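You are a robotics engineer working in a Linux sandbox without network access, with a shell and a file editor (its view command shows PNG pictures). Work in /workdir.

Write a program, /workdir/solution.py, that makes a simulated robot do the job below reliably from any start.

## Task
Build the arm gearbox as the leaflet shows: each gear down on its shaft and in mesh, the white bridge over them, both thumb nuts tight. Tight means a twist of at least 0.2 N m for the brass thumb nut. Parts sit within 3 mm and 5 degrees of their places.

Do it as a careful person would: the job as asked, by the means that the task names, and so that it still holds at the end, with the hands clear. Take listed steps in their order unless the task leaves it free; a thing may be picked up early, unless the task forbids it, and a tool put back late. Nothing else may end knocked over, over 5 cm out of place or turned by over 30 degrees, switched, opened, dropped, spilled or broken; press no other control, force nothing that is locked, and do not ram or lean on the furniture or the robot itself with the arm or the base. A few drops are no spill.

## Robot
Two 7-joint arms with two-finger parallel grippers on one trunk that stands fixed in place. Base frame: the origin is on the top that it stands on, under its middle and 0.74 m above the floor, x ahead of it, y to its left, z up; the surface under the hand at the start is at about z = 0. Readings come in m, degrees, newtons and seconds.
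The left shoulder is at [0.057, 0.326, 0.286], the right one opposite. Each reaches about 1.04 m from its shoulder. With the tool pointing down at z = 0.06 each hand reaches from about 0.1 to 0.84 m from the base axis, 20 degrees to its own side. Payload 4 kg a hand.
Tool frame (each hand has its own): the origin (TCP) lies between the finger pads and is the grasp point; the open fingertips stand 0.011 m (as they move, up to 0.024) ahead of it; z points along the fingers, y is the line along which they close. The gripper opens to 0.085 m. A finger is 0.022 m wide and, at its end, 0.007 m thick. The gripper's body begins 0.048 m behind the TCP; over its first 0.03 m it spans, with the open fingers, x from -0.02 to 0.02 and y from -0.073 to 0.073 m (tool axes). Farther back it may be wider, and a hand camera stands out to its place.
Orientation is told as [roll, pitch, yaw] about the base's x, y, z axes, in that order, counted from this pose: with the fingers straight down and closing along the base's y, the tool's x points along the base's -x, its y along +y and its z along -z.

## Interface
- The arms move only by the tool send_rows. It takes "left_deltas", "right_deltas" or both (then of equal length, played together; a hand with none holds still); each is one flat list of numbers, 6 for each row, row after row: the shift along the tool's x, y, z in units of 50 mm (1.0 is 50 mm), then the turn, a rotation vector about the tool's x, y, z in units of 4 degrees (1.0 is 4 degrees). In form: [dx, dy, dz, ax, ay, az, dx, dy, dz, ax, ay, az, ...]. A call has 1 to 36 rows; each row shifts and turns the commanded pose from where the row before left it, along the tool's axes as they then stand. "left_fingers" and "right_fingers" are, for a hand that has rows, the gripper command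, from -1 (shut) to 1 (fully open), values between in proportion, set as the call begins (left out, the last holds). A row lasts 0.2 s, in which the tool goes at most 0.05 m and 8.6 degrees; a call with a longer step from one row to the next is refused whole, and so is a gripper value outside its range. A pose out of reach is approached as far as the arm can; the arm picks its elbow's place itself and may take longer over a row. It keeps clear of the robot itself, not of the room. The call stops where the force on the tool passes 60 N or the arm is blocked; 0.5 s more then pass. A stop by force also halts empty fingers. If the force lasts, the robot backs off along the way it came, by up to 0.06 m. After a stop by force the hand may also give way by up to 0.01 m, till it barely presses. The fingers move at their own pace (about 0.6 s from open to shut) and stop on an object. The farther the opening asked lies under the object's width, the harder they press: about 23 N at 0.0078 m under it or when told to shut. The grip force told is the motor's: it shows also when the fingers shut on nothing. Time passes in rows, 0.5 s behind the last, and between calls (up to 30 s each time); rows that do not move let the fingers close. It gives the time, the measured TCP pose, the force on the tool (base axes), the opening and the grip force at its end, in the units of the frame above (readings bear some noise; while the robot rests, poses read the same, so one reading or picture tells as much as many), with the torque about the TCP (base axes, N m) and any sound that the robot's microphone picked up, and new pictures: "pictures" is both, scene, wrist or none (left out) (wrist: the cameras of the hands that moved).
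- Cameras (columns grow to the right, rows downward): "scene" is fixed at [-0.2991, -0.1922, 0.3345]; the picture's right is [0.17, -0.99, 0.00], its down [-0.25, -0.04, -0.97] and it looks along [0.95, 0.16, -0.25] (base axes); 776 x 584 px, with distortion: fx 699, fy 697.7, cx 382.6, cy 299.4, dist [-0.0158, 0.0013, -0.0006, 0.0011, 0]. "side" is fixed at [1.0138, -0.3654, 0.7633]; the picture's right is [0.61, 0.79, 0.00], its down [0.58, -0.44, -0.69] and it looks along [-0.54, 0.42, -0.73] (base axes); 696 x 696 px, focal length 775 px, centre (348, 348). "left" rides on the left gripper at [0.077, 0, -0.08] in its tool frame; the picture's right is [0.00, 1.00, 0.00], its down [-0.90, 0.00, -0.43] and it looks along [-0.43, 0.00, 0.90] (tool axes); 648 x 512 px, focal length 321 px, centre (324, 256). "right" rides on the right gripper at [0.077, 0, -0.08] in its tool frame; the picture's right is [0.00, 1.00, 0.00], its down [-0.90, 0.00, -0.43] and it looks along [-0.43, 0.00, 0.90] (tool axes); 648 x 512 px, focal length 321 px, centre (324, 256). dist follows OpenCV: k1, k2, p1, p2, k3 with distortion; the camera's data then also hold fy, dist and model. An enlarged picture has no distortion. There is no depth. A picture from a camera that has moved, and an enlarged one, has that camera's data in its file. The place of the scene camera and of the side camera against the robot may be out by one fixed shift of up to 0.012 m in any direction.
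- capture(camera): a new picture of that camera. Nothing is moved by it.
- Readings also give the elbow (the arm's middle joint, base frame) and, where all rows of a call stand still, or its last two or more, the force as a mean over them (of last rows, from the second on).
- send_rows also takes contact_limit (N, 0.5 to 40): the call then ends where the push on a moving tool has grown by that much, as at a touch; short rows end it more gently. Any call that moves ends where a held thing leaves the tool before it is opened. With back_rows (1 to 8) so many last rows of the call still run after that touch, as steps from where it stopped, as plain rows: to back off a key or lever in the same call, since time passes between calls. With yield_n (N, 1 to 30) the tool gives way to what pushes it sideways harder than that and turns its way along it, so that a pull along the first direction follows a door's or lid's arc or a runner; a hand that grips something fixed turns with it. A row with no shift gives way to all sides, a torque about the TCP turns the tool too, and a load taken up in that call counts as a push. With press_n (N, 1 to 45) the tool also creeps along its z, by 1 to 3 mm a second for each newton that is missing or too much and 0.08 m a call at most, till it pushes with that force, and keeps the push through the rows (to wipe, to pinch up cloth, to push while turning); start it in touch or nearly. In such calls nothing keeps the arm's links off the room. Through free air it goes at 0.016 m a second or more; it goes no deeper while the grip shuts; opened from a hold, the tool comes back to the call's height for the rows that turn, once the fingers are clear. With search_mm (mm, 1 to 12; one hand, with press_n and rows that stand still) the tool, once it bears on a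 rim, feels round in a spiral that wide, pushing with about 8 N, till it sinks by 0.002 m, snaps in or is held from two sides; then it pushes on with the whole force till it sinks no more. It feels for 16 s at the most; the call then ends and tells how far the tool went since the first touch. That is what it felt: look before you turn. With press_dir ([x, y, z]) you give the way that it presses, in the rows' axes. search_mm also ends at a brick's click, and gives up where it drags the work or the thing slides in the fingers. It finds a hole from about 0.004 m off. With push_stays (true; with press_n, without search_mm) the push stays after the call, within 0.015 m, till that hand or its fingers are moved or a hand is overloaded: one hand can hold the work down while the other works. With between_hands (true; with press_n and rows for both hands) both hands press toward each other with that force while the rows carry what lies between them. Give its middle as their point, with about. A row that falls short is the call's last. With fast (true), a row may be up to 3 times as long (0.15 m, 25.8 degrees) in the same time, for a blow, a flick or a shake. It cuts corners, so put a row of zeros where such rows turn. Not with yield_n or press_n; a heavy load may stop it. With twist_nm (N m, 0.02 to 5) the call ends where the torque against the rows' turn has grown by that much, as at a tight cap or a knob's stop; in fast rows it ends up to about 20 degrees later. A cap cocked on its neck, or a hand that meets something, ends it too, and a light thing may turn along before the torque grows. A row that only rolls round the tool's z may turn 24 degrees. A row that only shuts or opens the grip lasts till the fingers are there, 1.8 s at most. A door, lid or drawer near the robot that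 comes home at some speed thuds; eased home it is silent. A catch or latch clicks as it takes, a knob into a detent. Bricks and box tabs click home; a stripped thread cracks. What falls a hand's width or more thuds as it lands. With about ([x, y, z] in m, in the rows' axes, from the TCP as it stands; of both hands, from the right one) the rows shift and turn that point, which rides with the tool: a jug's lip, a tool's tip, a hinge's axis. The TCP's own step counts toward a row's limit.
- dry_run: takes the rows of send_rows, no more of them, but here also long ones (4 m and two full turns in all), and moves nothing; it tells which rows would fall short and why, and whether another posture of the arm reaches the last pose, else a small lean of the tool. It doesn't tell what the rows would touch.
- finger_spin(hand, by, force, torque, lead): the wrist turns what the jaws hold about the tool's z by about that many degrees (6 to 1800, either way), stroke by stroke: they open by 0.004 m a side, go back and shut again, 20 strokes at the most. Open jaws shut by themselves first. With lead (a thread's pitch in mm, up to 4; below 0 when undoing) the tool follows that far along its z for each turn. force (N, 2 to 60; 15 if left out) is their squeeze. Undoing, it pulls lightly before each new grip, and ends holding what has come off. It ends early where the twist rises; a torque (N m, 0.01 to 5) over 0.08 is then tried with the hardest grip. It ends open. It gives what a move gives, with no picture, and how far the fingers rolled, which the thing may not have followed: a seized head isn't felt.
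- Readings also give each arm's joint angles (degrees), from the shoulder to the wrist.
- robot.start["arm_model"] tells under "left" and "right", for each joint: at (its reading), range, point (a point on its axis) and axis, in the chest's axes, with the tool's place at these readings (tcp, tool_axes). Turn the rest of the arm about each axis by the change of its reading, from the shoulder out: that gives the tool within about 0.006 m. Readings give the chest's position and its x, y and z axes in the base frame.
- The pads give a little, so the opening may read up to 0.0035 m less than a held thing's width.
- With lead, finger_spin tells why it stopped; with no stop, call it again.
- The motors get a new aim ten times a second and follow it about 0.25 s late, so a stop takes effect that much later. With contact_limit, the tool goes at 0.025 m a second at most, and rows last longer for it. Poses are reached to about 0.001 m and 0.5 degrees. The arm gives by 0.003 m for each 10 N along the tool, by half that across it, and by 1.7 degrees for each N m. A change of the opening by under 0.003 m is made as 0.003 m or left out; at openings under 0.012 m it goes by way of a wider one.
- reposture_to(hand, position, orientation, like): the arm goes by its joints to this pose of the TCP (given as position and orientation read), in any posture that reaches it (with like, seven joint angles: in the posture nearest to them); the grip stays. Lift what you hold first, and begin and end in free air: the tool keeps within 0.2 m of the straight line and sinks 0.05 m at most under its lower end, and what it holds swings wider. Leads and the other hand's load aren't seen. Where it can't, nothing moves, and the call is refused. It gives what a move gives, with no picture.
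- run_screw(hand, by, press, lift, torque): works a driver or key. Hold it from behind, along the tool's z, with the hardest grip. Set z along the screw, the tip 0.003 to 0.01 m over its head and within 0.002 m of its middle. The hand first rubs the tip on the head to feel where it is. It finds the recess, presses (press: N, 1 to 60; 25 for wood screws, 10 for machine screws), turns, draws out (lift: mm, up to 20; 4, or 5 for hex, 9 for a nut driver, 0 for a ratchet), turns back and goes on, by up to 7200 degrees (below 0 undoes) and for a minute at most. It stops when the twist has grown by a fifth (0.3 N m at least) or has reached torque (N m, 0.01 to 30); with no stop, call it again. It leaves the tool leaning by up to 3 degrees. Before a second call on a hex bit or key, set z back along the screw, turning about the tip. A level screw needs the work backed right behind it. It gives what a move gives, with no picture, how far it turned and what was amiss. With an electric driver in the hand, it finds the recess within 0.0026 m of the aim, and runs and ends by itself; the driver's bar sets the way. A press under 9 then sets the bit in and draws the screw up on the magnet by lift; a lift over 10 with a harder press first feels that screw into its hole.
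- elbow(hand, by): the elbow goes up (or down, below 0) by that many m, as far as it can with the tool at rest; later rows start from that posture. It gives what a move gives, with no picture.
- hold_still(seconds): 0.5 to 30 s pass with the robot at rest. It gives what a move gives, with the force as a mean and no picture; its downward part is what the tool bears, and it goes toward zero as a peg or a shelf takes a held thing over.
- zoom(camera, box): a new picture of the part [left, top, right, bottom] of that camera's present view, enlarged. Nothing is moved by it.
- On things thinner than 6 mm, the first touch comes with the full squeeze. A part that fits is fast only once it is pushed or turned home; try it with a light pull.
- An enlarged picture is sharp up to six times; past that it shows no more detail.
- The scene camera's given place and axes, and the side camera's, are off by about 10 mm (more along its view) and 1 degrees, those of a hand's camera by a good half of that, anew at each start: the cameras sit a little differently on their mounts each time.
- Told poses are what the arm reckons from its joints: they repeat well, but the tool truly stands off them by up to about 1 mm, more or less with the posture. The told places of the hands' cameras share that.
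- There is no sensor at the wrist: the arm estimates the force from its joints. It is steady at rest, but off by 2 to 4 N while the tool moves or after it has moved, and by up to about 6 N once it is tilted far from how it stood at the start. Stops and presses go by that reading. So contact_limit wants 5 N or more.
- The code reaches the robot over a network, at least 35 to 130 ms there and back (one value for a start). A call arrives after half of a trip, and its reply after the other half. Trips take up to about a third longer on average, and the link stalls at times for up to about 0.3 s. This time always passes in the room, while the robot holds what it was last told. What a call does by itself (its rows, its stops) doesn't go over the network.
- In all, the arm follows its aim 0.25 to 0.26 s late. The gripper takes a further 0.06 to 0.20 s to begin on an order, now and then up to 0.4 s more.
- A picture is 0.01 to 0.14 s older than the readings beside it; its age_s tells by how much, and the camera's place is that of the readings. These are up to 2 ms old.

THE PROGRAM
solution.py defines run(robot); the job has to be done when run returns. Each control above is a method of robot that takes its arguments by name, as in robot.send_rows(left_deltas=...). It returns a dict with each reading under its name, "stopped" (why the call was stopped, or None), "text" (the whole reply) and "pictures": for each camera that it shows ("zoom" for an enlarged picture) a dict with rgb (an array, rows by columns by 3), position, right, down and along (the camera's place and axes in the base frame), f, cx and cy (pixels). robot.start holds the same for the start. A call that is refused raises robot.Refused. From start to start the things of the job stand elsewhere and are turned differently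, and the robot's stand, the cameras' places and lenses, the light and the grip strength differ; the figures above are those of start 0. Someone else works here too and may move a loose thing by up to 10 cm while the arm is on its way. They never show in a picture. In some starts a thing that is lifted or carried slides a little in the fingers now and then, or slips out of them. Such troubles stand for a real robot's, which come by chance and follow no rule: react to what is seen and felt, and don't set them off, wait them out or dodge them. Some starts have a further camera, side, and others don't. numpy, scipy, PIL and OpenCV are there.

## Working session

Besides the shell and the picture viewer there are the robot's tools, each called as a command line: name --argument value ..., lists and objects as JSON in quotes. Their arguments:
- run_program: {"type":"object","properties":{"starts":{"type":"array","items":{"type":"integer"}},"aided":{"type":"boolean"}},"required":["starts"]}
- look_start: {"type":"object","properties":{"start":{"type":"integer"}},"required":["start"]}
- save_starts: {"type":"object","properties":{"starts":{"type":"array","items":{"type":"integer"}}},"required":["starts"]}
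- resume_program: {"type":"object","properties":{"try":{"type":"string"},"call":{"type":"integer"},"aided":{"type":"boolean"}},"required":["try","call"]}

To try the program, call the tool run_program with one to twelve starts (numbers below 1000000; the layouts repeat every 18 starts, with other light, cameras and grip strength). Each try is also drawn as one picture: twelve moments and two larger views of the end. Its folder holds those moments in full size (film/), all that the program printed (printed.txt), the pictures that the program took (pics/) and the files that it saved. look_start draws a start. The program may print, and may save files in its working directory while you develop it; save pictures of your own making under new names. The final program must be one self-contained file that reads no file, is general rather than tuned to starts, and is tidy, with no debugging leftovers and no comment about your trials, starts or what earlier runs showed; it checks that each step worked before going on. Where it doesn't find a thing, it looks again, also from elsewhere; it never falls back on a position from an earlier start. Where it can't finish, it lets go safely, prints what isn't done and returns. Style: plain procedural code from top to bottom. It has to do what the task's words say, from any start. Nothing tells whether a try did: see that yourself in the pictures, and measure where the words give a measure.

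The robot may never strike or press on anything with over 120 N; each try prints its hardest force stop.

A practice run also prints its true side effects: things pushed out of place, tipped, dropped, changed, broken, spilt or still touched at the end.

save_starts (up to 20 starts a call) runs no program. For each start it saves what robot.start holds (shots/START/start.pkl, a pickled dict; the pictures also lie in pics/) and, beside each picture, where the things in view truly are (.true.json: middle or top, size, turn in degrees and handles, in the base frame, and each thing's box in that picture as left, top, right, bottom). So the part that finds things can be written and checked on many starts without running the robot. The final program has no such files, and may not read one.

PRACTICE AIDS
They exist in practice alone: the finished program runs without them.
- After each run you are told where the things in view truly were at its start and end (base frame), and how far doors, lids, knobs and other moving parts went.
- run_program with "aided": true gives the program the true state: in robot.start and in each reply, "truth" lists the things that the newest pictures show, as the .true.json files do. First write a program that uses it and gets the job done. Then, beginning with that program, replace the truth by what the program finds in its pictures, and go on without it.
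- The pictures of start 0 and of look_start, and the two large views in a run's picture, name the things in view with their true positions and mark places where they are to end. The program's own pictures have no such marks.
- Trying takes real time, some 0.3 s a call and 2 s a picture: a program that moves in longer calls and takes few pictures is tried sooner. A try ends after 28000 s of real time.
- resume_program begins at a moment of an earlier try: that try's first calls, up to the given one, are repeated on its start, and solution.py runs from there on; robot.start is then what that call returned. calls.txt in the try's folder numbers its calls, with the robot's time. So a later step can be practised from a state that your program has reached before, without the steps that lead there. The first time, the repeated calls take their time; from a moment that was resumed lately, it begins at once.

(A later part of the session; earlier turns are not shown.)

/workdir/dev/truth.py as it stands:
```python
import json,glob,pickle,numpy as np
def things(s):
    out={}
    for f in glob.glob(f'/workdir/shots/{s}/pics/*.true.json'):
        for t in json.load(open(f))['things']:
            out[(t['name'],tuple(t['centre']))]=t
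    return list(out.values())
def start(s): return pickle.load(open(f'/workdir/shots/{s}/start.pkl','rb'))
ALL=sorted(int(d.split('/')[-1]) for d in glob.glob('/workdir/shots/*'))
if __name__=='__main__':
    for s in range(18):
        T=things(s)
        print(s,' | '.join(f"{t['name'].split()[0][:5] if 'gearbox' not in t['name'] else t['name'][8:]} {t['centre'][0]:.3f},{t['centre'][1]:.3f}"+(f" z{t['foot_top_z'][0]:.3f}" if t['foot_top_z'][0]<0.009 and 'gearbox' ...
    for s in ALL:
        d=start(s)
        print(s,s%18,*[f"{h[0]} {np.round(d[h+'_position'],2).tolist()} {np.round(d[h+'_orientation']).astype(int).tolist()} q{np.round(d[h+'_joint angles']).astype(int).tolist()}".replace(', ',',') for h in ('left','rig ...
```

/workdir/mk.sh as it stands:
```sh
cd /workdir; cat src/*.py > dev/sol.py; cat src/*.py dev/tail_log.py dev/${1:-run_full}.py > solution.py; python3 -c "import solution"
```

```bash
cd /workdir && cat src/d_find.py src/e_grasp.py src/f_build.py dev/tail_log.py dev/run_full.py
```

```text
# ---------------------------------------------------------------- finding the parts

def leaflet_solid(job):
    return box(chain(job.board, (LEAFLET_FOOT * Y, turn(X, -LEAFLET_LEAN))), [-0.31, 0, 0], [0.31, 0.2, 0.305])


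def frame_solids(frame):
    return [box(frame, [-0.108, -0.044, 0], [0.108, 0.044, 0.014]),
            box(frame, [*-PLATE_HALF, 0], [*PLATE_HALF, PLATE_TOP]),
            *[cylinder(frame, x, 0.008, 0, STUD_TOP) for x in POSTS],
            *[cylinder(frame, x, 0.005, 0, tip) for x, _, tip in SHAFTS.values()]]


def part_solid(part, pose, margin=0.0):
    rings = np.array(part.rings)
    if part is BRIDGE:
        return box(pose, rings[0, :3] - margin, rings[-1, :3] + margin)
    return cylinder(pose, 0, rings[:, 3].max() + margin, -margin, rings[-1, 2] + margin)


def ground(job, hand):
    board = shifted(job.frame[hand], -job.frame[hand][1] @ FRAME_ON_BOARD)
    return [box(board, [-2, -2, -1], [2, 2, 0]), box(board, [*-BOARD_HALF, -1], [*BOARD_HALF, BOARD_TOP])]


def obstacles(job, hand):
    """What stands around the hand: the frame, the parts, the bridge's rests, the leaflet, the walls, the robot."""
    other = job.aim["left" if hand == "right" else "right"]
    return [*frame_solids(job.frame[hand]), leaflet_solid(job),
            *[part_solid(part, pose, -0.002) for part, pose in job.built],
            *[part_solid(part, pose, 0.002) for part, pose in job.loose],
            *[box(job.board, [x - 0.006, 0.047, 0], [x + 0.006, 0.093, 0.02]) for x in RESTS],
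            box(job.board, [WALLS[0], -2, 0], [2, 2, 2]), box(job.board, [-2, WALLS[1], 0], [2, 2, 2]),
            box(ORIGIN, [-0.3, -0.05, 0], [0.085, 0.05, 0.09]), box(ORIGIN, [-0.3, -0.04, 0], [0.03, 0.04, 0.6]),
            box(other, [-0.07, -0.09, -0.4], [0.115, 0.09, 0.04]),
            *[cylinder((arm.shoulder, np.eye(3)), 0, 0.07, -0.3, 0.4) for arm in job.arms.values()]]


def sightings(job, view):
    """The loose parts that a wide view shows, each with a rough pose. They are sought in a plan of the table."""
    cell = 0.001
    corner = np.array([-0.5, -0.34, BOARD_TOP + 0.01])
    grid = out_of(job.board, corner + cell * np.stack(np.meshgrid(np.arange(1050), np.arange(680), [0]), -1)[:, :, 0])
    pixels = pixels_of(view, grid)
    plan, shown = SimpleNamespace(rgb=sample(view.rgb, pixels)), in_picture(view, pixels)
    found = []
    for parts in ([PINION], [BLUE], [GREEN], [YELLOW, NUT], [BRIDGE]):
        screens = [leaflet_solid(job), *view.screens]
        screens += [part_solid(part, pose) for part, pose in job.built if part.colour == parts[0].colour]
        screens += frame_solids(job.frame[job.hands[0]]) if parts[0] is BRIDGE else []
        mask = colour_mask(plan, parts[0].colour) & shown
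        mask[mask] = ~hidden(view.eye[0], grid[mask], screens, 0.003)
        outlines = cv2.findContours(mask.astype(np.uint8), cv2.RETR_EXTERNAL, cv2.CHAIN_APPROX_SIMPLE)[0]
        filled = cv2.drawContours(np.zeros(mask.shape, np.uint8), outlines, -1, 1, -1)
        if parts[0] is BRIDGE:
            filled = cv2.morphologyEx(filled, cv2.MORPH_OPEN, np.ones((7, 7), np.uint8))
            for outline in cv2.findContours(filled, cv2.RETR_EXTERNAL, cv2.CHAIN_APPROX_SIMPLE)[0]:
                (x, y), sides, yaw = cv2.minAreaRect(outline)
                if 0.017 < cell * min(sides) < 0.045 and 0.12 < cell * max(sides) < 0.28:
                    yaw = wrap(2 * (yaw + 90 * (sides[1] > sides[0]))) / 2
                    found.append((BRIDGE, (grid[int(y), int(x)], job.board[1] @ turn(Z, yaw))))
            continue
        for part in parts:
            radius = part.rings[1][3] / cell
            while True:
                _, depth, _, (x, y) = cv2.minMaxLoc(cv2.distanceTransform(filled, cv2.DIST_L2, 5))
                if depth < (0.68 if part is YELLOW else 0.45) * radius:
                    break
                cv2.circle(filled, (x, y), int(max(1.2 * radius, 1.4 * depth)), 0, -1)
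                if depth < 1.5 * radius:
                    found.append((part, (grid[y, x] - size_of(part)[0], np.eye(3))))
    return found


def look_around(job, hand):
    """Takes a wide view and brings the list of loose parts up to date."""
    view = look(job, hand)
    found = sightings(job, view)
    screens = view.screens + frame_solids(job.frame[hand])

    def outdated(part, pose):
        points = ball(pose[0], 0.015)
        return (in_picture(view, pixels_of(view, points)).all() and not hidden(view.eye[0], points, screens).any()
                or any(part is other and (part is not NUT or np.linalg.norm(pose[0] - place[0]) < 0.025)
                       for other, place in found))

    job.loose = [(part, pose) for part, pose in job.loose if not outdated(part, pose)] + found


def viewpoints(job, target, height, spread, aside):
    """The hand, and two poses of its tool some way apart, from which the target is seen most easily."""
    points, best = np.concatenate(hand_points(OPEN)), (np.inf, None, None)
    for hand in job.hands:
        solids, frame = obstacles(job, hand), frame_solids(job.frame[hand])
        outward = heading_of(target - job.arms[hand].shoulder)
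        for heading, pitch, ahead, offset in product(range(-120, 121, 30), (0, -14, 14), (0.02, 0.07, 0.12),
                                                     (0, -spread, spread)):
            axes = camera_toward(outward + heading, pitch)
            over = target - axes[:, 2] * (height - target[2]) / -axes[2, 2]
            tools = [at_height((over - axes @ [ahead, offset + y, 0], axes), height) for y in (-spread, spread)]
            cost = (sum(strain(job, hand, tool) for tool in tools) + abs(pitch) / 40 + 5 * ahead + 3 * abs(offset)
                    + abs(heading - aside) / 100 + (hand != job.working) / 2 - 3 * SIDE[hand] * target[1])
            if cost < best[0]:
                cost += sum(hidden(out_of(tool, CAMERA_MOUNT[0]), ball(target, 0.025)[[0, 1, 3, 4]], frame).sum()
                            for tool in tools)
            if cost < best[0] and all(room_at(tool, points, solids) > 0.025 for tool in tools):
                best = (cost, hand, sorted(tools, key=lambda tool: np.linalg.norm(tool[0] - job.aim[hand][0])))
    if best[1] is None:
        raise Trouble("no hand can look there")
    return best[1:]


def survey(job, places, aside=0):
    for x, y in places:
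        hand, tools = viewpoints(job, out_of(job.board, [x, y, 0.03]), 0.3, 0, aside)
        travel(job, hand, tools[0])
        look_around(job, hand)


def nearest_loose(job, part, point):
    poses = [pose for other, pose in job.loose if other is part]
    return min(poses, key=lambda pose: np.linalg.norm(pose[0] - point), default=None)


def forget(job, part, point):
    pose = nearest_loose(job, part, point)
    job.loose = [entry for entry in job.loose if entry[1] is not pose]


def look_at(job, hand, part, pose, margin=0.014):
    corners = lattice(box(pose, *np.outer([-1, 1], part_solid(part, pose, margin)[1][[0, -2, -1]])), 1)
    return look(job, hand, corners + pose[1] @ size_of(part)[0])


def laid_flat(job, hand, pose):
    """The pose made level, and set on the board or the table, if it is nearly so."""
    if angle_between(pose[1][:, 2], Z) > 3:
        return pose
    height = into(job.frame[hand], pose[0])[2]
    drop = min((height - level for level in (0, BOARD_TOP, 2 * BOARD_TOP)), key=abs)
    return pose[0] - drop * (abs(drop) < 0.004) * Z, turn_by(swing(pose[1][:, 2], Z)) @ pose[1]


def find(job, part, near):
    """Looks for the part, first where it was last seen, and gives the hand that saw it and its pose."""
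    for aside in (0, 60, -60, 120, -120):
        if nearest_loose(job, part, near) is None:
            survey(job, [(x, y) for x in (0.22, 0, -0.22) for y in ((0,) if abs(aside) < 90 else (0.1, -0.12))], aside)
        rough = nearest_loose(job, part, near)
        if rough is None:
            continue
        hand, tools = viewpoints(job, rough[0] + 0.01 * Z, TRAVEL_Z, 0.07, aside)
        travel(job, hand, tools[0])
        look_around(job, hand)
        seen = nearest_loose(job, part, rough[0])
        if seen is None or np.linalg.norm(seen[0] - rough[0]) > 0.05:
            continue
        views = [look_at(job, hand, part, seen)]
        travel(job, hand, tools[1])
        views.append(look_at(job, hand, part, seen))
        guesses = [seen] if part is BRIDGE else likely_poses(views, part, out_of(seen, size_of(part)[0]))
        fits = [fit_part(views, part, guess, [0.01, 0.01, 0.01, 0.3, 0.3, 0.3]) for guess in guesses]
        pose, score = max(fits, key=lambda fit: fit[1], default=(None, 0))
        if score > 0.6:
            forget(job, part, seen[0])
            print(f"{part.name} at {pose[0].round(4)}, tilted {angle_between(pose[1][:, 2], Z):.0f} ({score:.2f})")
            return hand, laid_flat(job, hand, pose)
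        look_around(job, hand)
    raise Trouble(f"the {part.name} is not to be seen")


# ---------------------------------------------------------------- picking up and setting down

def hold_lean(held):
    """By how much a held part leans against the fingers' direction."""
    return angle_between(held[1][:, 2], -Z)


def lean_limit(part):
    """How much a part may lean in the fingers and still be fitted."""
    return 4 if part is NUT else 35 if part is BRIDGE else 14


def backed(tool, distance):
    return shifted(tool, -distance * tool[1][:, 2])


def approach(tool):
    """The poses on the way to a grasp: one at the height of travel and one just short of it."""
    high = backed(tool, 0.1)
    return at_height(high, max(high[0][2], TRAVEL_Z)), backed(tool, 0.04)


def ways_to_hold(job, part, pose):
    """Every way to take the part, the easiest first, as (cost, hand, the tool with its tips at the hold, hold)."""
    options = []
    axes = pose[1] if part is BRIDGE else turn(Z, heading_of(pose[1][:, 2] + 1e-6 * job.board[1][:, 0])) @ turn(
        Y, angle_between(pose[1][:, 2], Z))
    spins, offsets = ((0, 180), (0, -0.034, 0.034, -0.07, 0.07)) if part is BRIDGE else (range(0, 360, 15), (0,))
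    pitches = [0, 180] + [s * pitch for pitch in (6, 12, 18, 24, *range(30, 171, 10)) for s in (-1, 1)]
    for hand, hold, spin, offset, pitch in product(job.hands, part.holds, spins, offsets, pitches):
        tool_axes = axes @ camera_toward(spin, pitch)
        by_hub = len(part.holds) > 1 and hold is part.holds[0]
        if tool_axes[2, 2] > -0.45 or abs(tool_axes[2, 1]) > 0.45 or (by_hub or part is BRIDGE) and abs(pitch) > 30:
            continue
        tool = backed((out_of(pose, [offset, 0, hold[0]]), tool_axes), fingertip(hold[1]))
        cost = (max(strain(job, hand, tool), strain(job, hand, approach(tool)[0])) + abs(pitch) / 40
                + angle_between(tool_axes[:, 2], -Z) / 100 + 15 * abs(offset) + (hand != job.working) / 2)
        if hold is not part.holds[0] or abs(pitch) > lean_limit(part):
            cost += 3 + abs(pitch - np.clip(pitch, *SET_DOWN_PITCH)) / 20
        if cost < np.inf:
            options.append((cost, hand, tool, hold))
    return sorted(options, key=lambda option: option[0])


def plan_grasp(job, part, pose):
    """The best way to take the part that touches nothing else: the hand, the tool's pose, the width, the opening."""
    solids = {hand: obstacles(job, hand) for hand in job.hands}
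    best = (np.inf,)
    for cost, hand, tool, hold in ways_to_hold(job, part, pose):
        if cost > best[0]:
            break
        floor = ground(job, hand)
        if len(part.holds) > 1 and hold is part.holds[0]:
            floor.append(cylinder(pose, 0, 0.03, 0, 0.008))
        for depth, spare in product((0.0055, 0.0045, 0.003, 0.0015, 0), (0.02, 0.01)):
            deep = backed(tool, -depth)
            fingers, body = hand_points(hold[1] + spare)
            fingers = np.r_[fingers, hand_points(hold[1])[0]]
            total = cost + 200 * (0.0055 - depth) + 30 * (0.02 - spare)
            if total > best[0] or room_at(deep, fingers, floor) < 0.0009 or room_at(deep, body, floor) < 0.008:
                continue
            room = min(min(room_at(t, fingers, solids[hand]), room_at(t, body, solids[hand]) - 0.005)
                       for t in (deep, *approach(deep)))
            total += 200 * max(0, 0.01 - room)
            if room > 0.001 and total < best[0]:
                best = (total, hand, deep, hold[1], hold[1] + spare)
    if best[0] == np.inf:
        raise Trouble(f"no hand can take the {part.name} where it lies")
    return best[1:]


def holding(job, hand):
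    return job.now[hand + "_grip_force"] > 8 and gap_of(job, hand) > 0.006


def grasp(job, part, pose):
    """Takes hold of the part where it lies. From here on job.held tells how it sits in the fingers."""
    hand, tool, width, opening = plan_grasp(job, part, pose)
    high, close = approach(tool)
    travel(job, hand, high)
    move(job, hand, close, opening)
    if part is not BRIDGE:
        pose = (pose[0], pose[1] @ turn(Z, angle_about(pose[1][:, 1], tool[1][:, 1], pose[1][:, 2])))
    held = chain(inverse(tool), pose)
    doubt = [0.004, 0.004, 0.0001, 0.001, 0.001, 0.03 if part is BRIDGE else 0.0001]
    now, score = fit_part([look_at(job, hand, part, pose)], part, pose, doubt)
    print(f"{part.name} before the fingers: off by {(1000 * (now[0] - pose[0])).round(1)} mm ({score:.2f})")
    if score < 0.6 or np.linalg.norm(now[0] - pose[0]) > 0.006:
        raise Trouble(f"the {part.name} has moved")
    tool = chain(now, inverse(held))
    if feel(job, hand, tool) and into(tool, job.aim[hand][0])[2] < -0.003:
        raise Trouble(f"the fingers met something on the way to the {part.name}")
    set_fingers(job, hand, 0)
    if not holding(job, hand) or abs(gap_of(job, hand) - width) > 0.005:
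        set_fingers(job, hand, opening)
        raise Trouble(f"the fingers missed the {part.name}")
    job.part, job.held = part, held
    return hand


def lift(job, hand):
    raised = shifted(job.aim[hand], 0.025 * Z)
    move(job, hand, raised, step=0.013)
    move(job, hand, approach(raised)[0])


def check_hold(job, hand):
    """Looks how the part sits in the fingers now, for it may have slid."""
    guess = chain(measured(job, hand), job.held)
    view = look_at(job, hand, job.part, guess, 0.008)
    doubt = [0.004, 0.0003, 0.004, 0.01, 0.1, 0.01 if job.part is BRIDGE else 0.0001]
    pose, score = fit_part([view], job.part, chain(view.tool, job.held), doubt)
    held = chain(inverse(view.tool), pose)
    print(f"{job.part.name} in the fingers: slid {(1000 * (held[0] - job.held[0])).round(1)} mm,",
          f"turned {Rotation.from_matrix(held[1] @ job.held[1].T).as_rotvec(degrees=True).round(1)} ({score:.2f})")
    if score < 0.5 or not holding(job, hand):
        raise Trouble(f"the {job.part.name} does not sit in the fingers as it should")
    job.held = held


def plan_set_down(job, hand):
    """The tool's pose that stands the held part on a free place of the board, as nearly upright as can be."""
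    part, held = job.part, job.held
    solids, floor = obstacles(job, hand), ground(job, hand)
    fingers, body = hand_points(gap_of(job, hand) + 0.012)
    shape = lattice(box(held, [-1, -1, 0] * part_solid(part, held)[1][[0, -2, -1]],
                        [1, 1, 2] * part_solid(part, held)[1][[0, -2, -1]]), 0.012)
    places = out_of(job.board, [[x, y, BOARD_TOP] for x in np.arange(-0.3, 0.31, 0.03) for y in np.arange(-0.1, 0.11, 0.025)])
    room = np.min([distance_to(solid, places + 0.01 * Z) for solid in solids], 0)
    costs = 40 * np.maximum(0, 0.075 - room) + np.linalg.norm(places - job.aim[hand][0], axis=1)
    costs += [min(strain(job, other, (place + 0.03 * Z, camera_toward(heading_of(place - job.arms[other].shoulder))))
                  for other in job.hands) for place in places]
    upright = angle_about(-held[1][:, 2], Z, Y)
    best = (np.inf, None)
    for i in np.argsort(costs)[:25]:
        for heading, pitch in product(range(0, 360, 30), np.clip(upright, *SET_DOWN_PITCH) * np.linspace(1, 0, 7)):
            axes = camera_toward(heading, pitch)
            pose = chain((np.zeros(3), axes), held)
            lowest = pose[0][2] - extent(part.rings, pose[1], -Z).max()
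            tool = at_height((places[i] - out_of(pose, size_of(part)[0]), axes), places[i][2] - lowest)
            tool = shifted(tool, max(0, -room_at(tool, fingers, floor)) * Z)
            cost = (costs[i] + abs(pitch - upright) / 12
                    + max(strain(job, hand, tool), strain(job, hand, approach(tool)[0])))
            if cost < best[0] and room_at(tool, body, floor) > 0.008 and all(
                    room_at(t, np.r_[fingers, body, shape], solids) > 0.01 for t in (tool, *approach(tool))):
                best = (cost, tool)
    if best[1] is None:
        raise Trouble(f"there is no free place for the {part.name}")
    return best[1]


def let_go(job, hand):
    set_fingers(job, hand, gap_of(job, hand) + 0.012)
    job.part = None
    move(job, hand, backed(job.aim[hand], 0.04), step=0.014)


def set_down(job, hand):
    tool, part = plan_set_down(job, hand), job.part
    travel(job, hand, approach(tool)[0])
    move(job, hand, shifted(tool, 0.02 * Z))
    feel(job, hand, shifted(tool, -0.002 * Z), step=0.002)
    job.loose.append((part, chain(job.aim[hand], job.held)))
    let_go(job, hand)


# ---------------------------------------------------------------- building

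def seat_of(job, hand, step):
    return chain(job.frame[hand], (np.array([step.x, 0, step.height]), np.eye(3)))


def over_seat(job, hand, step, pose):
    """Where a part at this pose is against its seat, in the frame's axes."""
    return into(seat_of(job, hand, step), pose[0])


def held_over_seat(job, hand, step):
    return over_seat(job, hand, step, chain(measured(job, hand), job.held))


def tool_for(job, hand, step, height):
    """The tool's pose that holds the part upright at this height over its seat, the fingers across the frame."""
    tools = [chain(chain(seat_of(job, hand, step), (height * Z, turn(Z, spin))), inverse(job.held)) for spin in (0, 180)]
    twist = posture(job, hand, job.aim[hand])[6]
    return min(tools, key=lambda tool: strain(job, hand, tool) + abs(posture(job, hand, tool)[6] - twist) / 60)


def carry(job, hand, step):
    """Brings the held part to just over the tip of its shaft or stud."""
    tip = step.tip - step.height
    travel(job, hand, tool_for(job, hand, step, tip + 0.04))
    check_hold(job, hand)
    move(job, hand, tool_for(job, hand, step, tip + 0.005), step=0.012)


def slip_on(job, hand, step):
    """Lowers the part on to its shaft, feeling for the hole if it lands on the tip."""
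    tip = step.tip - step.height
    feel(job, hand, tool_for(job, hand, step, -0.002), step=0.002)
    print(f"{step.part.name} lowered: {(1000 * held_over_seat(job, hand, step)).round(1)} mm")
    if held_over_seat(job, hand, step)[2] > tip - 0.003 and step.part is not NUT:
        follow(job, hand, [job.aim[hand]] * 2, press_n=8, search_mm=3)
        print(f"{step.part.name} searched: {(1000 * held_over_seat(job, hand, step)).round(1)} mm")


def mesh(job, hand, step):
    """Turns a gear to and fro under a light push until its teeth drop between its neighbour's."""
    for degrees in (10, -20, 30, -40):
        if held_over_seat(job, hand, step)[2] < 0.0015:
            return
        pose = chain(job.aim[hand], job.held)
        turns = [chain(nudged(pose, [0, 0, 0, 0, 0, a]), inverse(job.held)) for a in np.linspace(0, np.radians(degrees), 8)]
        follow(job, hand, turns, press_n=6)
        print(f"{step.part.name} turned: {(1000 * held_over_seat(job, hand, step)).round(1)} mm")


def screw_on(job, hand, step):
    for _ in range(4):
        job.now = job.robot.finger_spin(hand=hand, by=1200, force=15, torque=0.35, lead=1.0)
        job.aim[hand] = measured(job, hand)
        print(f"{step.part.name} spun: {(1000 * held_over_seat(job, hand, step)).round(1)} mm", job.now["stopped"])
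        if job.now["stopped"]:
            break


def inspect(job, hand, step):
    """How high the part stands over its seat, or None if it is not to be seen there."""
    seat = seat_of(job, hand, step)
    view = look_at(job, hand, step.part, seat)
    pose, score = fit_part([view], step.part, seat, [0.0003, 0.0003, 0.005, 0.01, 0.01, 0.003])
    print(f"{step.part.name} inspected: {(1000 * into(seat, pose[0])).round(1)} mm ({score:.2f})")


def build(job, step):
    part = step.part
    for _ in range(4):
        hand, pose = find(job, part, seat_of(job, job.hands[0], step)[0])
        try:
            hand = grasp(job, part, pose)
        except Trouble as t:
            print(t)
            continue
        lift(job, hand)
        if hold_lean(job.held) > lean_limit(part) or gap_of(job, hand) > part.holds[0][1] + 0.004:
            set_down(job, hand)
            continue
        carry(job, hand, step)
        slip_on(job, hand, step)
        if part is NUT:
            screw_on(job, hand, step)
        elif part is not BRIDGE:
            mesh(job, hand, step)
        if part is not NUT and held_over_seat(job, hand, step)[2] > 0.005:
            raise Trouble("not down")
        let_go(job, hand)
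        inspect(job, hand, step)
        job.built.append((part, seat_of(job, hand, step)))
        return


def steps():
    gears = [(part, *SHAFTS[part.name]) for part in (PINION, BLUE, YELLOW, GREEN)]
    rest = [(BRIDGE, 0, POST_TOP, STUD_TOP)] + [(NUT, x, POST_TOP + 0.009, STUD_TOP) for x in POSTS]
    return [SimpleNamespace(part=part, x=x, height=height, tip=tip) for part, x, height, tip in gears + rest]


def work(job):
    get_ready(job)
    for hand in job.hands:
        calibrate(job, hand)
    survey(job, [(0.2, 0), (-0.2, 0)])
    for step in steps():
        build(job, step)


def run(robot):
    work(new_job(robot))


# ======== development only
import pickle as _pickle, time as _time
_LOG = []
class _Spy:
    def __init__(self, robot):
        self._r = robot; self.start = robot.start; self.Refused = robot.Refused; self.now = robot.start; self.n = 0
    def __getattr__(self, name):
        f = getattr(self._r, name)
        def call(**kw):
            r = f(**kw); self.n += 1
            if 'clock' in r: self.now = r
            if name in ('capture', 'zoom'):
                pic = dict(list(r['pictures'].values())[0])
                pic['rgb'] = cv2.imencode('.jpg', pic['rgb'], [cv2.IMWRITE_JPEG_QUALITY, 97, cv2.IMWRITE_JPEG_SAMPLING_FACTOR, cv2.IMWRITE_JPEG_SAMPLING_FACTOR_444])[1]
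                _LOG.append(dict(n=self.n, tag=_TAG[0], cam=kw['camera'], pic=pic, truth=r.get('truth'), now={k: v for k, v in self.now.items() if k not in ('pictures', 'text', 'arm_model', 'truth')}))
            elif name != 'hold_still':
                h = kw.get('hand') or ('left' if 'left_deltas' in kw else 'right')
                extra = [l[:200] for l in r['text'].split('\n') if not l.startswith(('clock', 'left', 'right', 'chest'))]
                opts = {k: v for k, v in kw.items() if not k.endswith('deltas') and k not in ('hand', 'like', 'position', 'orientation')}
                _TRACE.append(f"#{self.n} p{len(_LOG)} t={r['clock']} {name} {h} {opts} at {r[h + '_position']} {r[h + '_orientation']} F{r[h + '_force']} T{r[h + '_wrist_torque']} gap {r[h + '_finger_gap']} {r[h + '_grip_force']} q{np.round(r[h + '_joint angles']).astype(int).tolist()} {extra or ''}")
            return r
        return call
_TAG = ['']; _TRACE = []
_print = print
def print(*a):
    _print(*a); _TRACE.append(f'>> p{len(_LOG)} ' + ' '.join(str(x) for x in a))
def _save(job=None):
    state = job and {k: v for k, v in vars(job).items() if k not in ('robot', 'now', 'lens')}
    _pickle.dump(dict(log=_LOG, job=state), open('log.pkl', 'wb'))
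    open('trace.txt', 'w').write('\n'.join(_TRACE) + '\n')
_run, _new_job, _JOB = run, new_job, [None]
def new_job(robot):
    _JOB[0] = _new_job(robot); return _JOB[0]
def _tagged(name):
    f = globals()[name]
    def g(*a, **k):
        old = _TAG[0]; _TAG[0] = name
        try: return f(*a, **k)
        finally: _TAG[0] = old
    globals()[name] = g
for _n in ('calibrate', 'look_around', 'find', 'grasp', 'check_hold', 'inspect'): _tagged(_n)
_fit_part = fit_part
def fit_part(views, part, guess, doubt, *a, **k):
    r = _fit_part(views, part, guess, doubt, *a, **k)
    _LOG[-1].setdefault('fits', []).append(dict(part=part.name, guess=guess, doubt=doubt, pose=r[0], score=r[1], views=len(views)))
    return r
def run(robot):
    try: _run(_Spy(robot))
    finally: _save(_JOB[0])
```

```bash
cd /workdir && cat dev/run_full.py; sh mk.sh && cat dev/logs.py && python3 dev/truth.py | head -40
```

```text
_run, _new_job, _JOB = run, new_job, [None]
def new_job(robot):
    _JOB[0] = _new_job(robot); return _JOB[0]
def _tagged(name):
    f = globals()[name]
    def g(*a, **k):
        old = _TAG[0]; _TAG[0] = name
        try: return f(*a, **k)
        finally: _TAG[0] = old
    globals()[name] = g
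for _n in ('calibrate', 'look_around', 'find', 'grasp', 'check_hold', 'inspect'): _tagged(_n)
_fit_part = fit_part
def fit_part(views, part, guess, doubt, *a, **k):
    r = _fit_part(views, part, guess, doubt, *a, **k)
    _LOG[-1].setdefault('fits', []).append(dict(part=part.name, guess=guess, doubt=doubt, pose=r[0], score=r[1], views=len(views)))
    return r
def run(robot):
    try: _run(_Spy(robot))
    finally: _save(_JOB[0])
import pickle,glob
from sol import *
from mont import mont
def load(run):
    d=pickle.load(open(f'/workdir/runs/{run}/log.pkl','rb'))
    job=SimpleNamespace(**d['job']);out=[]
    for l in d['log']:
        out.append(l)
    if not getattr(job,'gains',None):
        job.gains={}
        for h in job.frame: job.gains[h]=white_balance([view(job,l) for l in out if l['tag']=='calib' and l['cam']==h],job.frame[h])
    return job,out
def raw(l): return cv2.imdecode(l['pic']['rgb'],1)
def view(job,l):
    job.now=l['now'];h=l['cam'];tool=measured(job,h)
    v=view_of(dict(l['pic'],rgb=raw(l)),chain(tool,job.mount.get(h,CAMERA_MOUNT)),job.gains.get(h,1))
    v.tool,v.screens=tool,finger_boxes(tool,gap_of(job,h));v.tag=l['tag'];v.truth=l['truth'];v.hand=h
    return v
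def runs(prefix): return sorted(d.split('/')[-1] for d in glob.glob(f'/workdir/runs/{prefix}*'))
def dots(im,v,P,c=(255,0,0),r=1):
    for u in pixels_of(v,P).reshape(-1,2):
        if abs(u).max()<3000: cv2.circle(im,(int(u[0]*8),int(u[1]*8)),int(8*r),c,-1,cv2.LINE_AA,3)

KIND={'motor pinion':PINION,'blue double gear':BLUE,'yellow double gear':YELLOW,'output gear':GREEN,'shaft bridge':BRIDGE,'brass thumb nut':NUT}
def draw(v,part,pose,crop=True,size=320):
    im=v.rgb.clip(0,255).astype(np.uint8).copy();m=colour_mask(v,part.colour).astype(np.uint8)
    im[(m-cv2.erode(m,np.ones((3,3),np.uint8)))>0]=(255,0,255)
    dots(im,v,out_of(pose,np.concatenate([circle_edge(*r,30)[:,:3] for r in part.rings])),(0,255,255),1.2)
    dots(im,v,out_of(pose,np.concatenate([circle_edge(*r,20)[:,:3] for r in part.rims if r[2]>.008])),(255,0,0),1.2)
    if not crop: return im
    mid,rad=size_of(part);c=pixels_of(v,out_of(pose,mid));s=1.25*rad/abs(pixel_size(v,pose[0]));k=size/2/s
    return cv2.warpAffine(im,np.array([[k,0,size/2-k*c[0]],[0,k,size/2-k*c[1]]]),(size,size),flags=cv2.INTER_AREA)
0 blue 0.422,-0.127 | brass 0.406,0.077 | brass 0.285,0.070 | frame 0.530,-0.030 | motor 0.699,-0.119 | outpu 0.186,-0.048 | shaft 0.755,0.070 | yello 0.575,0.124
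1 blue 0.232,0.415 | brass 0.422,0.085 | brass 0.457,0.337 z-0.007 T53 | frame 0.270,0.070 | motor 0.231,-0.250 | outpu 0.344,0.402 | shaft 0.370,-0.155 | yello 0.299,-0.086
2 blue 0.259,0.215 | brass 0.472,-0.015 | brass 0.478,0.167 | frame 0.320,-0.080 | motor 0.269,-0.257 | outpu 0.385,0.239 | shaft 0.420,-0.305 | yello 0.415,-0.048
3 blue 0.139,0.034 z-0.003 T17 | brass 0.448,0.107 | brass 0.381,0.329 | frame 0.270,0.070 | motor 0.136,0.122 z0.000 | outpu 0.275,0.404 | shaft 0.370,-0.155 | yello 0.446,0.028
4 blue 0.558,-0.127 | brass 0.532,0.077 | brass 0.298,0.141 | frame 0.530,-0.030 | motor 0.660,-0.171 z0.000 | outpu 0.188,0.068 | shaft 0.755,0.070 | yello 0.595,0.064
5 blue 0.389,-0.145 | brass 0.518,0.047 | brass 0.269,0.141 | frame 0.530,-0.030 | motor 0.692,-0.167 z0.000 | outpu 0.203,0.083 | shaft 0.755,0.070 | yello 0.685,0.017
6 blue 0.157,0.164 | brass 0.344,-0.165 | brass 0.460,0.167 z-0.005 T25 | frame 0.270,-0.080 | motor 0.138,-0.069 z-0.002 T41 | outpu 0.351,0.262 | shaft 0.370,-0.305 | yello 0.400,-0.075
7 blue 0.185,0.107 z-0.003 T15 | brass 0.435,0.030 | brass 0.490,0.227 | frame 0.320,-0.030 | motor 0.275,-0.328 | outpu 0.291,0.298 | shaft 0.420,-0.255 | yello 0.330,-0.220
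8 blue 0.178,-0.055 z0.000 T13 | brass 0.435,-0.011 | brass 0.456,0.273 | frame 0.320,0.020 | motor 0.265,-0.351 z-0.003 T36 | outpu 0.432,0.350 | shaft 0.420,-0.205 | yello 0.425,0.137
9 blue 0.177,-0.088 | brass 0.460,0.050 z-0.006 T39 | brass 0.441,0.218 | frame 0.270,-0.030 | motor 0.197,-0.186 | outpu 0.244,0.301 | shaft 0.370,-0.255 | yello 0.378,-0.068
10 blue 0.402,-0.121 | brass 0.543,0.148 | brass 0.285,0.125 | frame 0.530,-0.030 | motor 0.683,-0.125 | outpu 0.269,0.047 | shaft 0.755,0.070 | yello 0.634,0.146
11 blue 0.389,-0.154 z-0.004 T23 | brass 0.403,0.130 | brass 0.299,0.102 | frame 0.530,-0.030 | motor 0.670,-0.130 | outpu 0.196,0.044 | shaft 0.755,0.070 | yello 0.644,0.133
12 blue 0.205,0.056 | brass 0.431,0.120 | brass 0.481,0.274 | frame 0.320,0.020 | motor 0.173,-0.133 z-0.008 T109 | outpu 0.340,0.248 | shaft 0.420,-0.205 | yello 0.438,0.000
13 blue 0.173,0.136 z0.000 | brass 0.450,0.105 | brass 0.477,0.214 | frame 0.320,-0.030 | motor 0.181,-0.053 z0.000 | outpu 0.363,0.310 | shaft 0.420,-0.255 | yello 0.460,0.041
14 blue 0.218,0.231 | brass 0.428,0.015 | brass 0.420,0.265 | frame 0.320,0.020 | motor 0.202,-0.128 | outpu 0.513,0.298 z-0.001 T16 | shaft 0.420,-0.205 | yello 0.509,-0.164 z-0.001 T18
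15 blue 0.196,0.100 z-0.004 T23 | brass 0.398,0.115 | brass 0.496,0.207 | frame 0.320,-0.030 | motor 0.224,-0.120 | outpu 0.319,0.285 | shaft 0.420,-0.255 | yello 0.472,-0.092
16 blue 0.189,0.207 | brass 0.458,-0.004 z-0.005 T50 | brass 0.370,0.215 | frame 0.270,-0.030 | motor 0.154,-0.150 | outpu 0.323,0.329 | shaft 0.370,-0.255 | yello 0.373,0.028
17 blue 0.184,-0.101 z-0.002 T15 | brass 0.473,0.048 | brass 0.466,0.219 | frame 0.320,-0.030 | motor 0.279,-0.222 | outpu 0.376,0.212 | shaft 0.420,-0.255 | yello 0.507,-0.078 z-0.001 T20
0 0 l [0.63,0.34,0.24] [0,-29,0] q[-142,-34,-116,98,-55,48,-133] r [0.36,-0.1,0.38] [0,0,0] q[21,10,-19,84,3,87,140]
1 1 l [0.43,0.17,0.34] [0,0,0] q[-4,16,-38,85,10,82,147] r [0.41,-0.22,0.38] [0,0,0] q[-36,19,-75,85,19,90,142]
2 2 l [0.45,0.08,0.35] [0,0,0] q[20,23,-20,72,8,87,141] r [0.42,-0.34,0.33] [0,0,0] q[118,-40,76,96,39,94,138]
3 3 l [0.45,0.31,0.37] [0,0,0] q[-33,15,-47,82,11,88,166] r [0.37,-0.04,0.29] [0,0,0] q[38,18,-7,88,2,74,135]
4 4 l [0.17,0.33,0.24] [0,2,180] q[0,-29,0,138,0,69,0] r [0.44,-0.14,0.34] [0,0,0] q[-2,20,-41,82,13,83,141]
5 5 l [0.41,0.21,0.36] [0,0,0] q[-106,-29,-88,87,-29,94,-164] r [0.36,-0.12,0.38] [0,0,0] q[12,8,-26,86,3,87,142]
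6 6 l [0.54,0.06,0.31] [0,0,0] q[18,36,-23,59,14,88,142] r [0.39,-0.24,0.38] [0,0,0] q[125,-26,80,91,25,93,136]
7 7 l [0.46,0.0,0.38] [0,0,0] q[34,29,-10,54,5,97,138] r [0.46,-0.43,0.36] [0,0,0] q[30,19,63,83,-17,88,-148]
8 8 l [0.36,0.09,0.33] [0,0,0] q[22,12,-20,89,4,80,138] r [0.41,-0.2,0.35] [0,0,0] q[-26,18,-63,88,16,84,143]
9 9 l [0.37,0.08,0.32] [0,0,0] q[32,13,-9,89,2,78,138] r [0.48,-0.26,0.32] [0,0,0] q[-35,34,-76,85,32,87,140]
10 10 l [0.37,0.34,0.32] [0,0,0] q[-122,-44,-64,102,-40,99,-121] r [0.44,-0.12,0.32] [0,0,0] q[4,22,-38,82,14,80,139]
11 11 l [0.33,0.18,0.3] [0,0,0] q[-89,-42,-67,104,-38,94,-155] r [0.43,-0.16,0.28] [0,0,0] q[-7,21,-44,92,15,73,140]
12 12 l [0.42,0.18,0.32] [0,0,0] q[-3,14,-32,90,7,79,150] r [0.42,-0.18,0.38] [0,0,0] q[-12,16,-47,80,12,89,146]
13 13 l [0.43,0.15,0.32] [0,0,0] q[-15,24,-60,87,21,81,134] r [0.4,-0.23,0.36] [0,0,0] q[-40,18,-76,89,18,86,144]
14 14 l [0.37,0.09,0.33] [0,0,0] q[22,13,-21,89,4,80,137] r [0.53,-0.31,0.28] [0,0,0] q[-34,40,-69,81,37,84,146]
15 15 l [0.45,0.08,0.34] [0,0,0] q[19,23,-20,73,8,85,141] r [0.45,-0.3,0.3] [0,0,0] q[-47,38,-89,92,38,87,137]
16 16 l [0.44,0.14,0.28] [0,0,0] q[-5,22,-44,90,16,74,138] r [0.49,-0.23,0.31] [0,0,0] q[-25,33,-66,82,30,84,139]
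17 17 l [0.45,0.11,0.32] [0,0,0] q[8,22,-33,81,12,80,140] r [0.46,-0.3,0.3] [0,0,0] q[-45,37,-87,91,37,87,137]
18 0 l [0.43,0.17,0.35] [0,0,0] q[-108,-40,-81,83,-40,101,-159] r [0.43,-0.16,0.34] [0,0,0] q[-7,18,-44,84,13,82,143]
19 1 l [0.5,0.22,0.29] [0,0,0] q[-17,28,-50,84,22,78,146] r [0.43,-0.16,0.33] [0,0,0] q[-6,19,-43,86,13,81,143]
22 4 l [0.37,0.33,0.24] [0,0,0] q[-119,-36,-80,112,-36,78,-130] r [0.43,-0.16,0.35] [0,0,0] q[-8,18,-45,82,12,85,144]
23 5 l [0.37,0.33,0.24] [0,0,0] q[-120,-41,-75,112,-40,82,-124] r [0.41,-0.2,0.33] [0,0,0] q[-21,15,-52,91,12,80,148]Exception ignored on flushing sys.stdout:
BrokenPipeError: [Errno 32] Broken pipe
```

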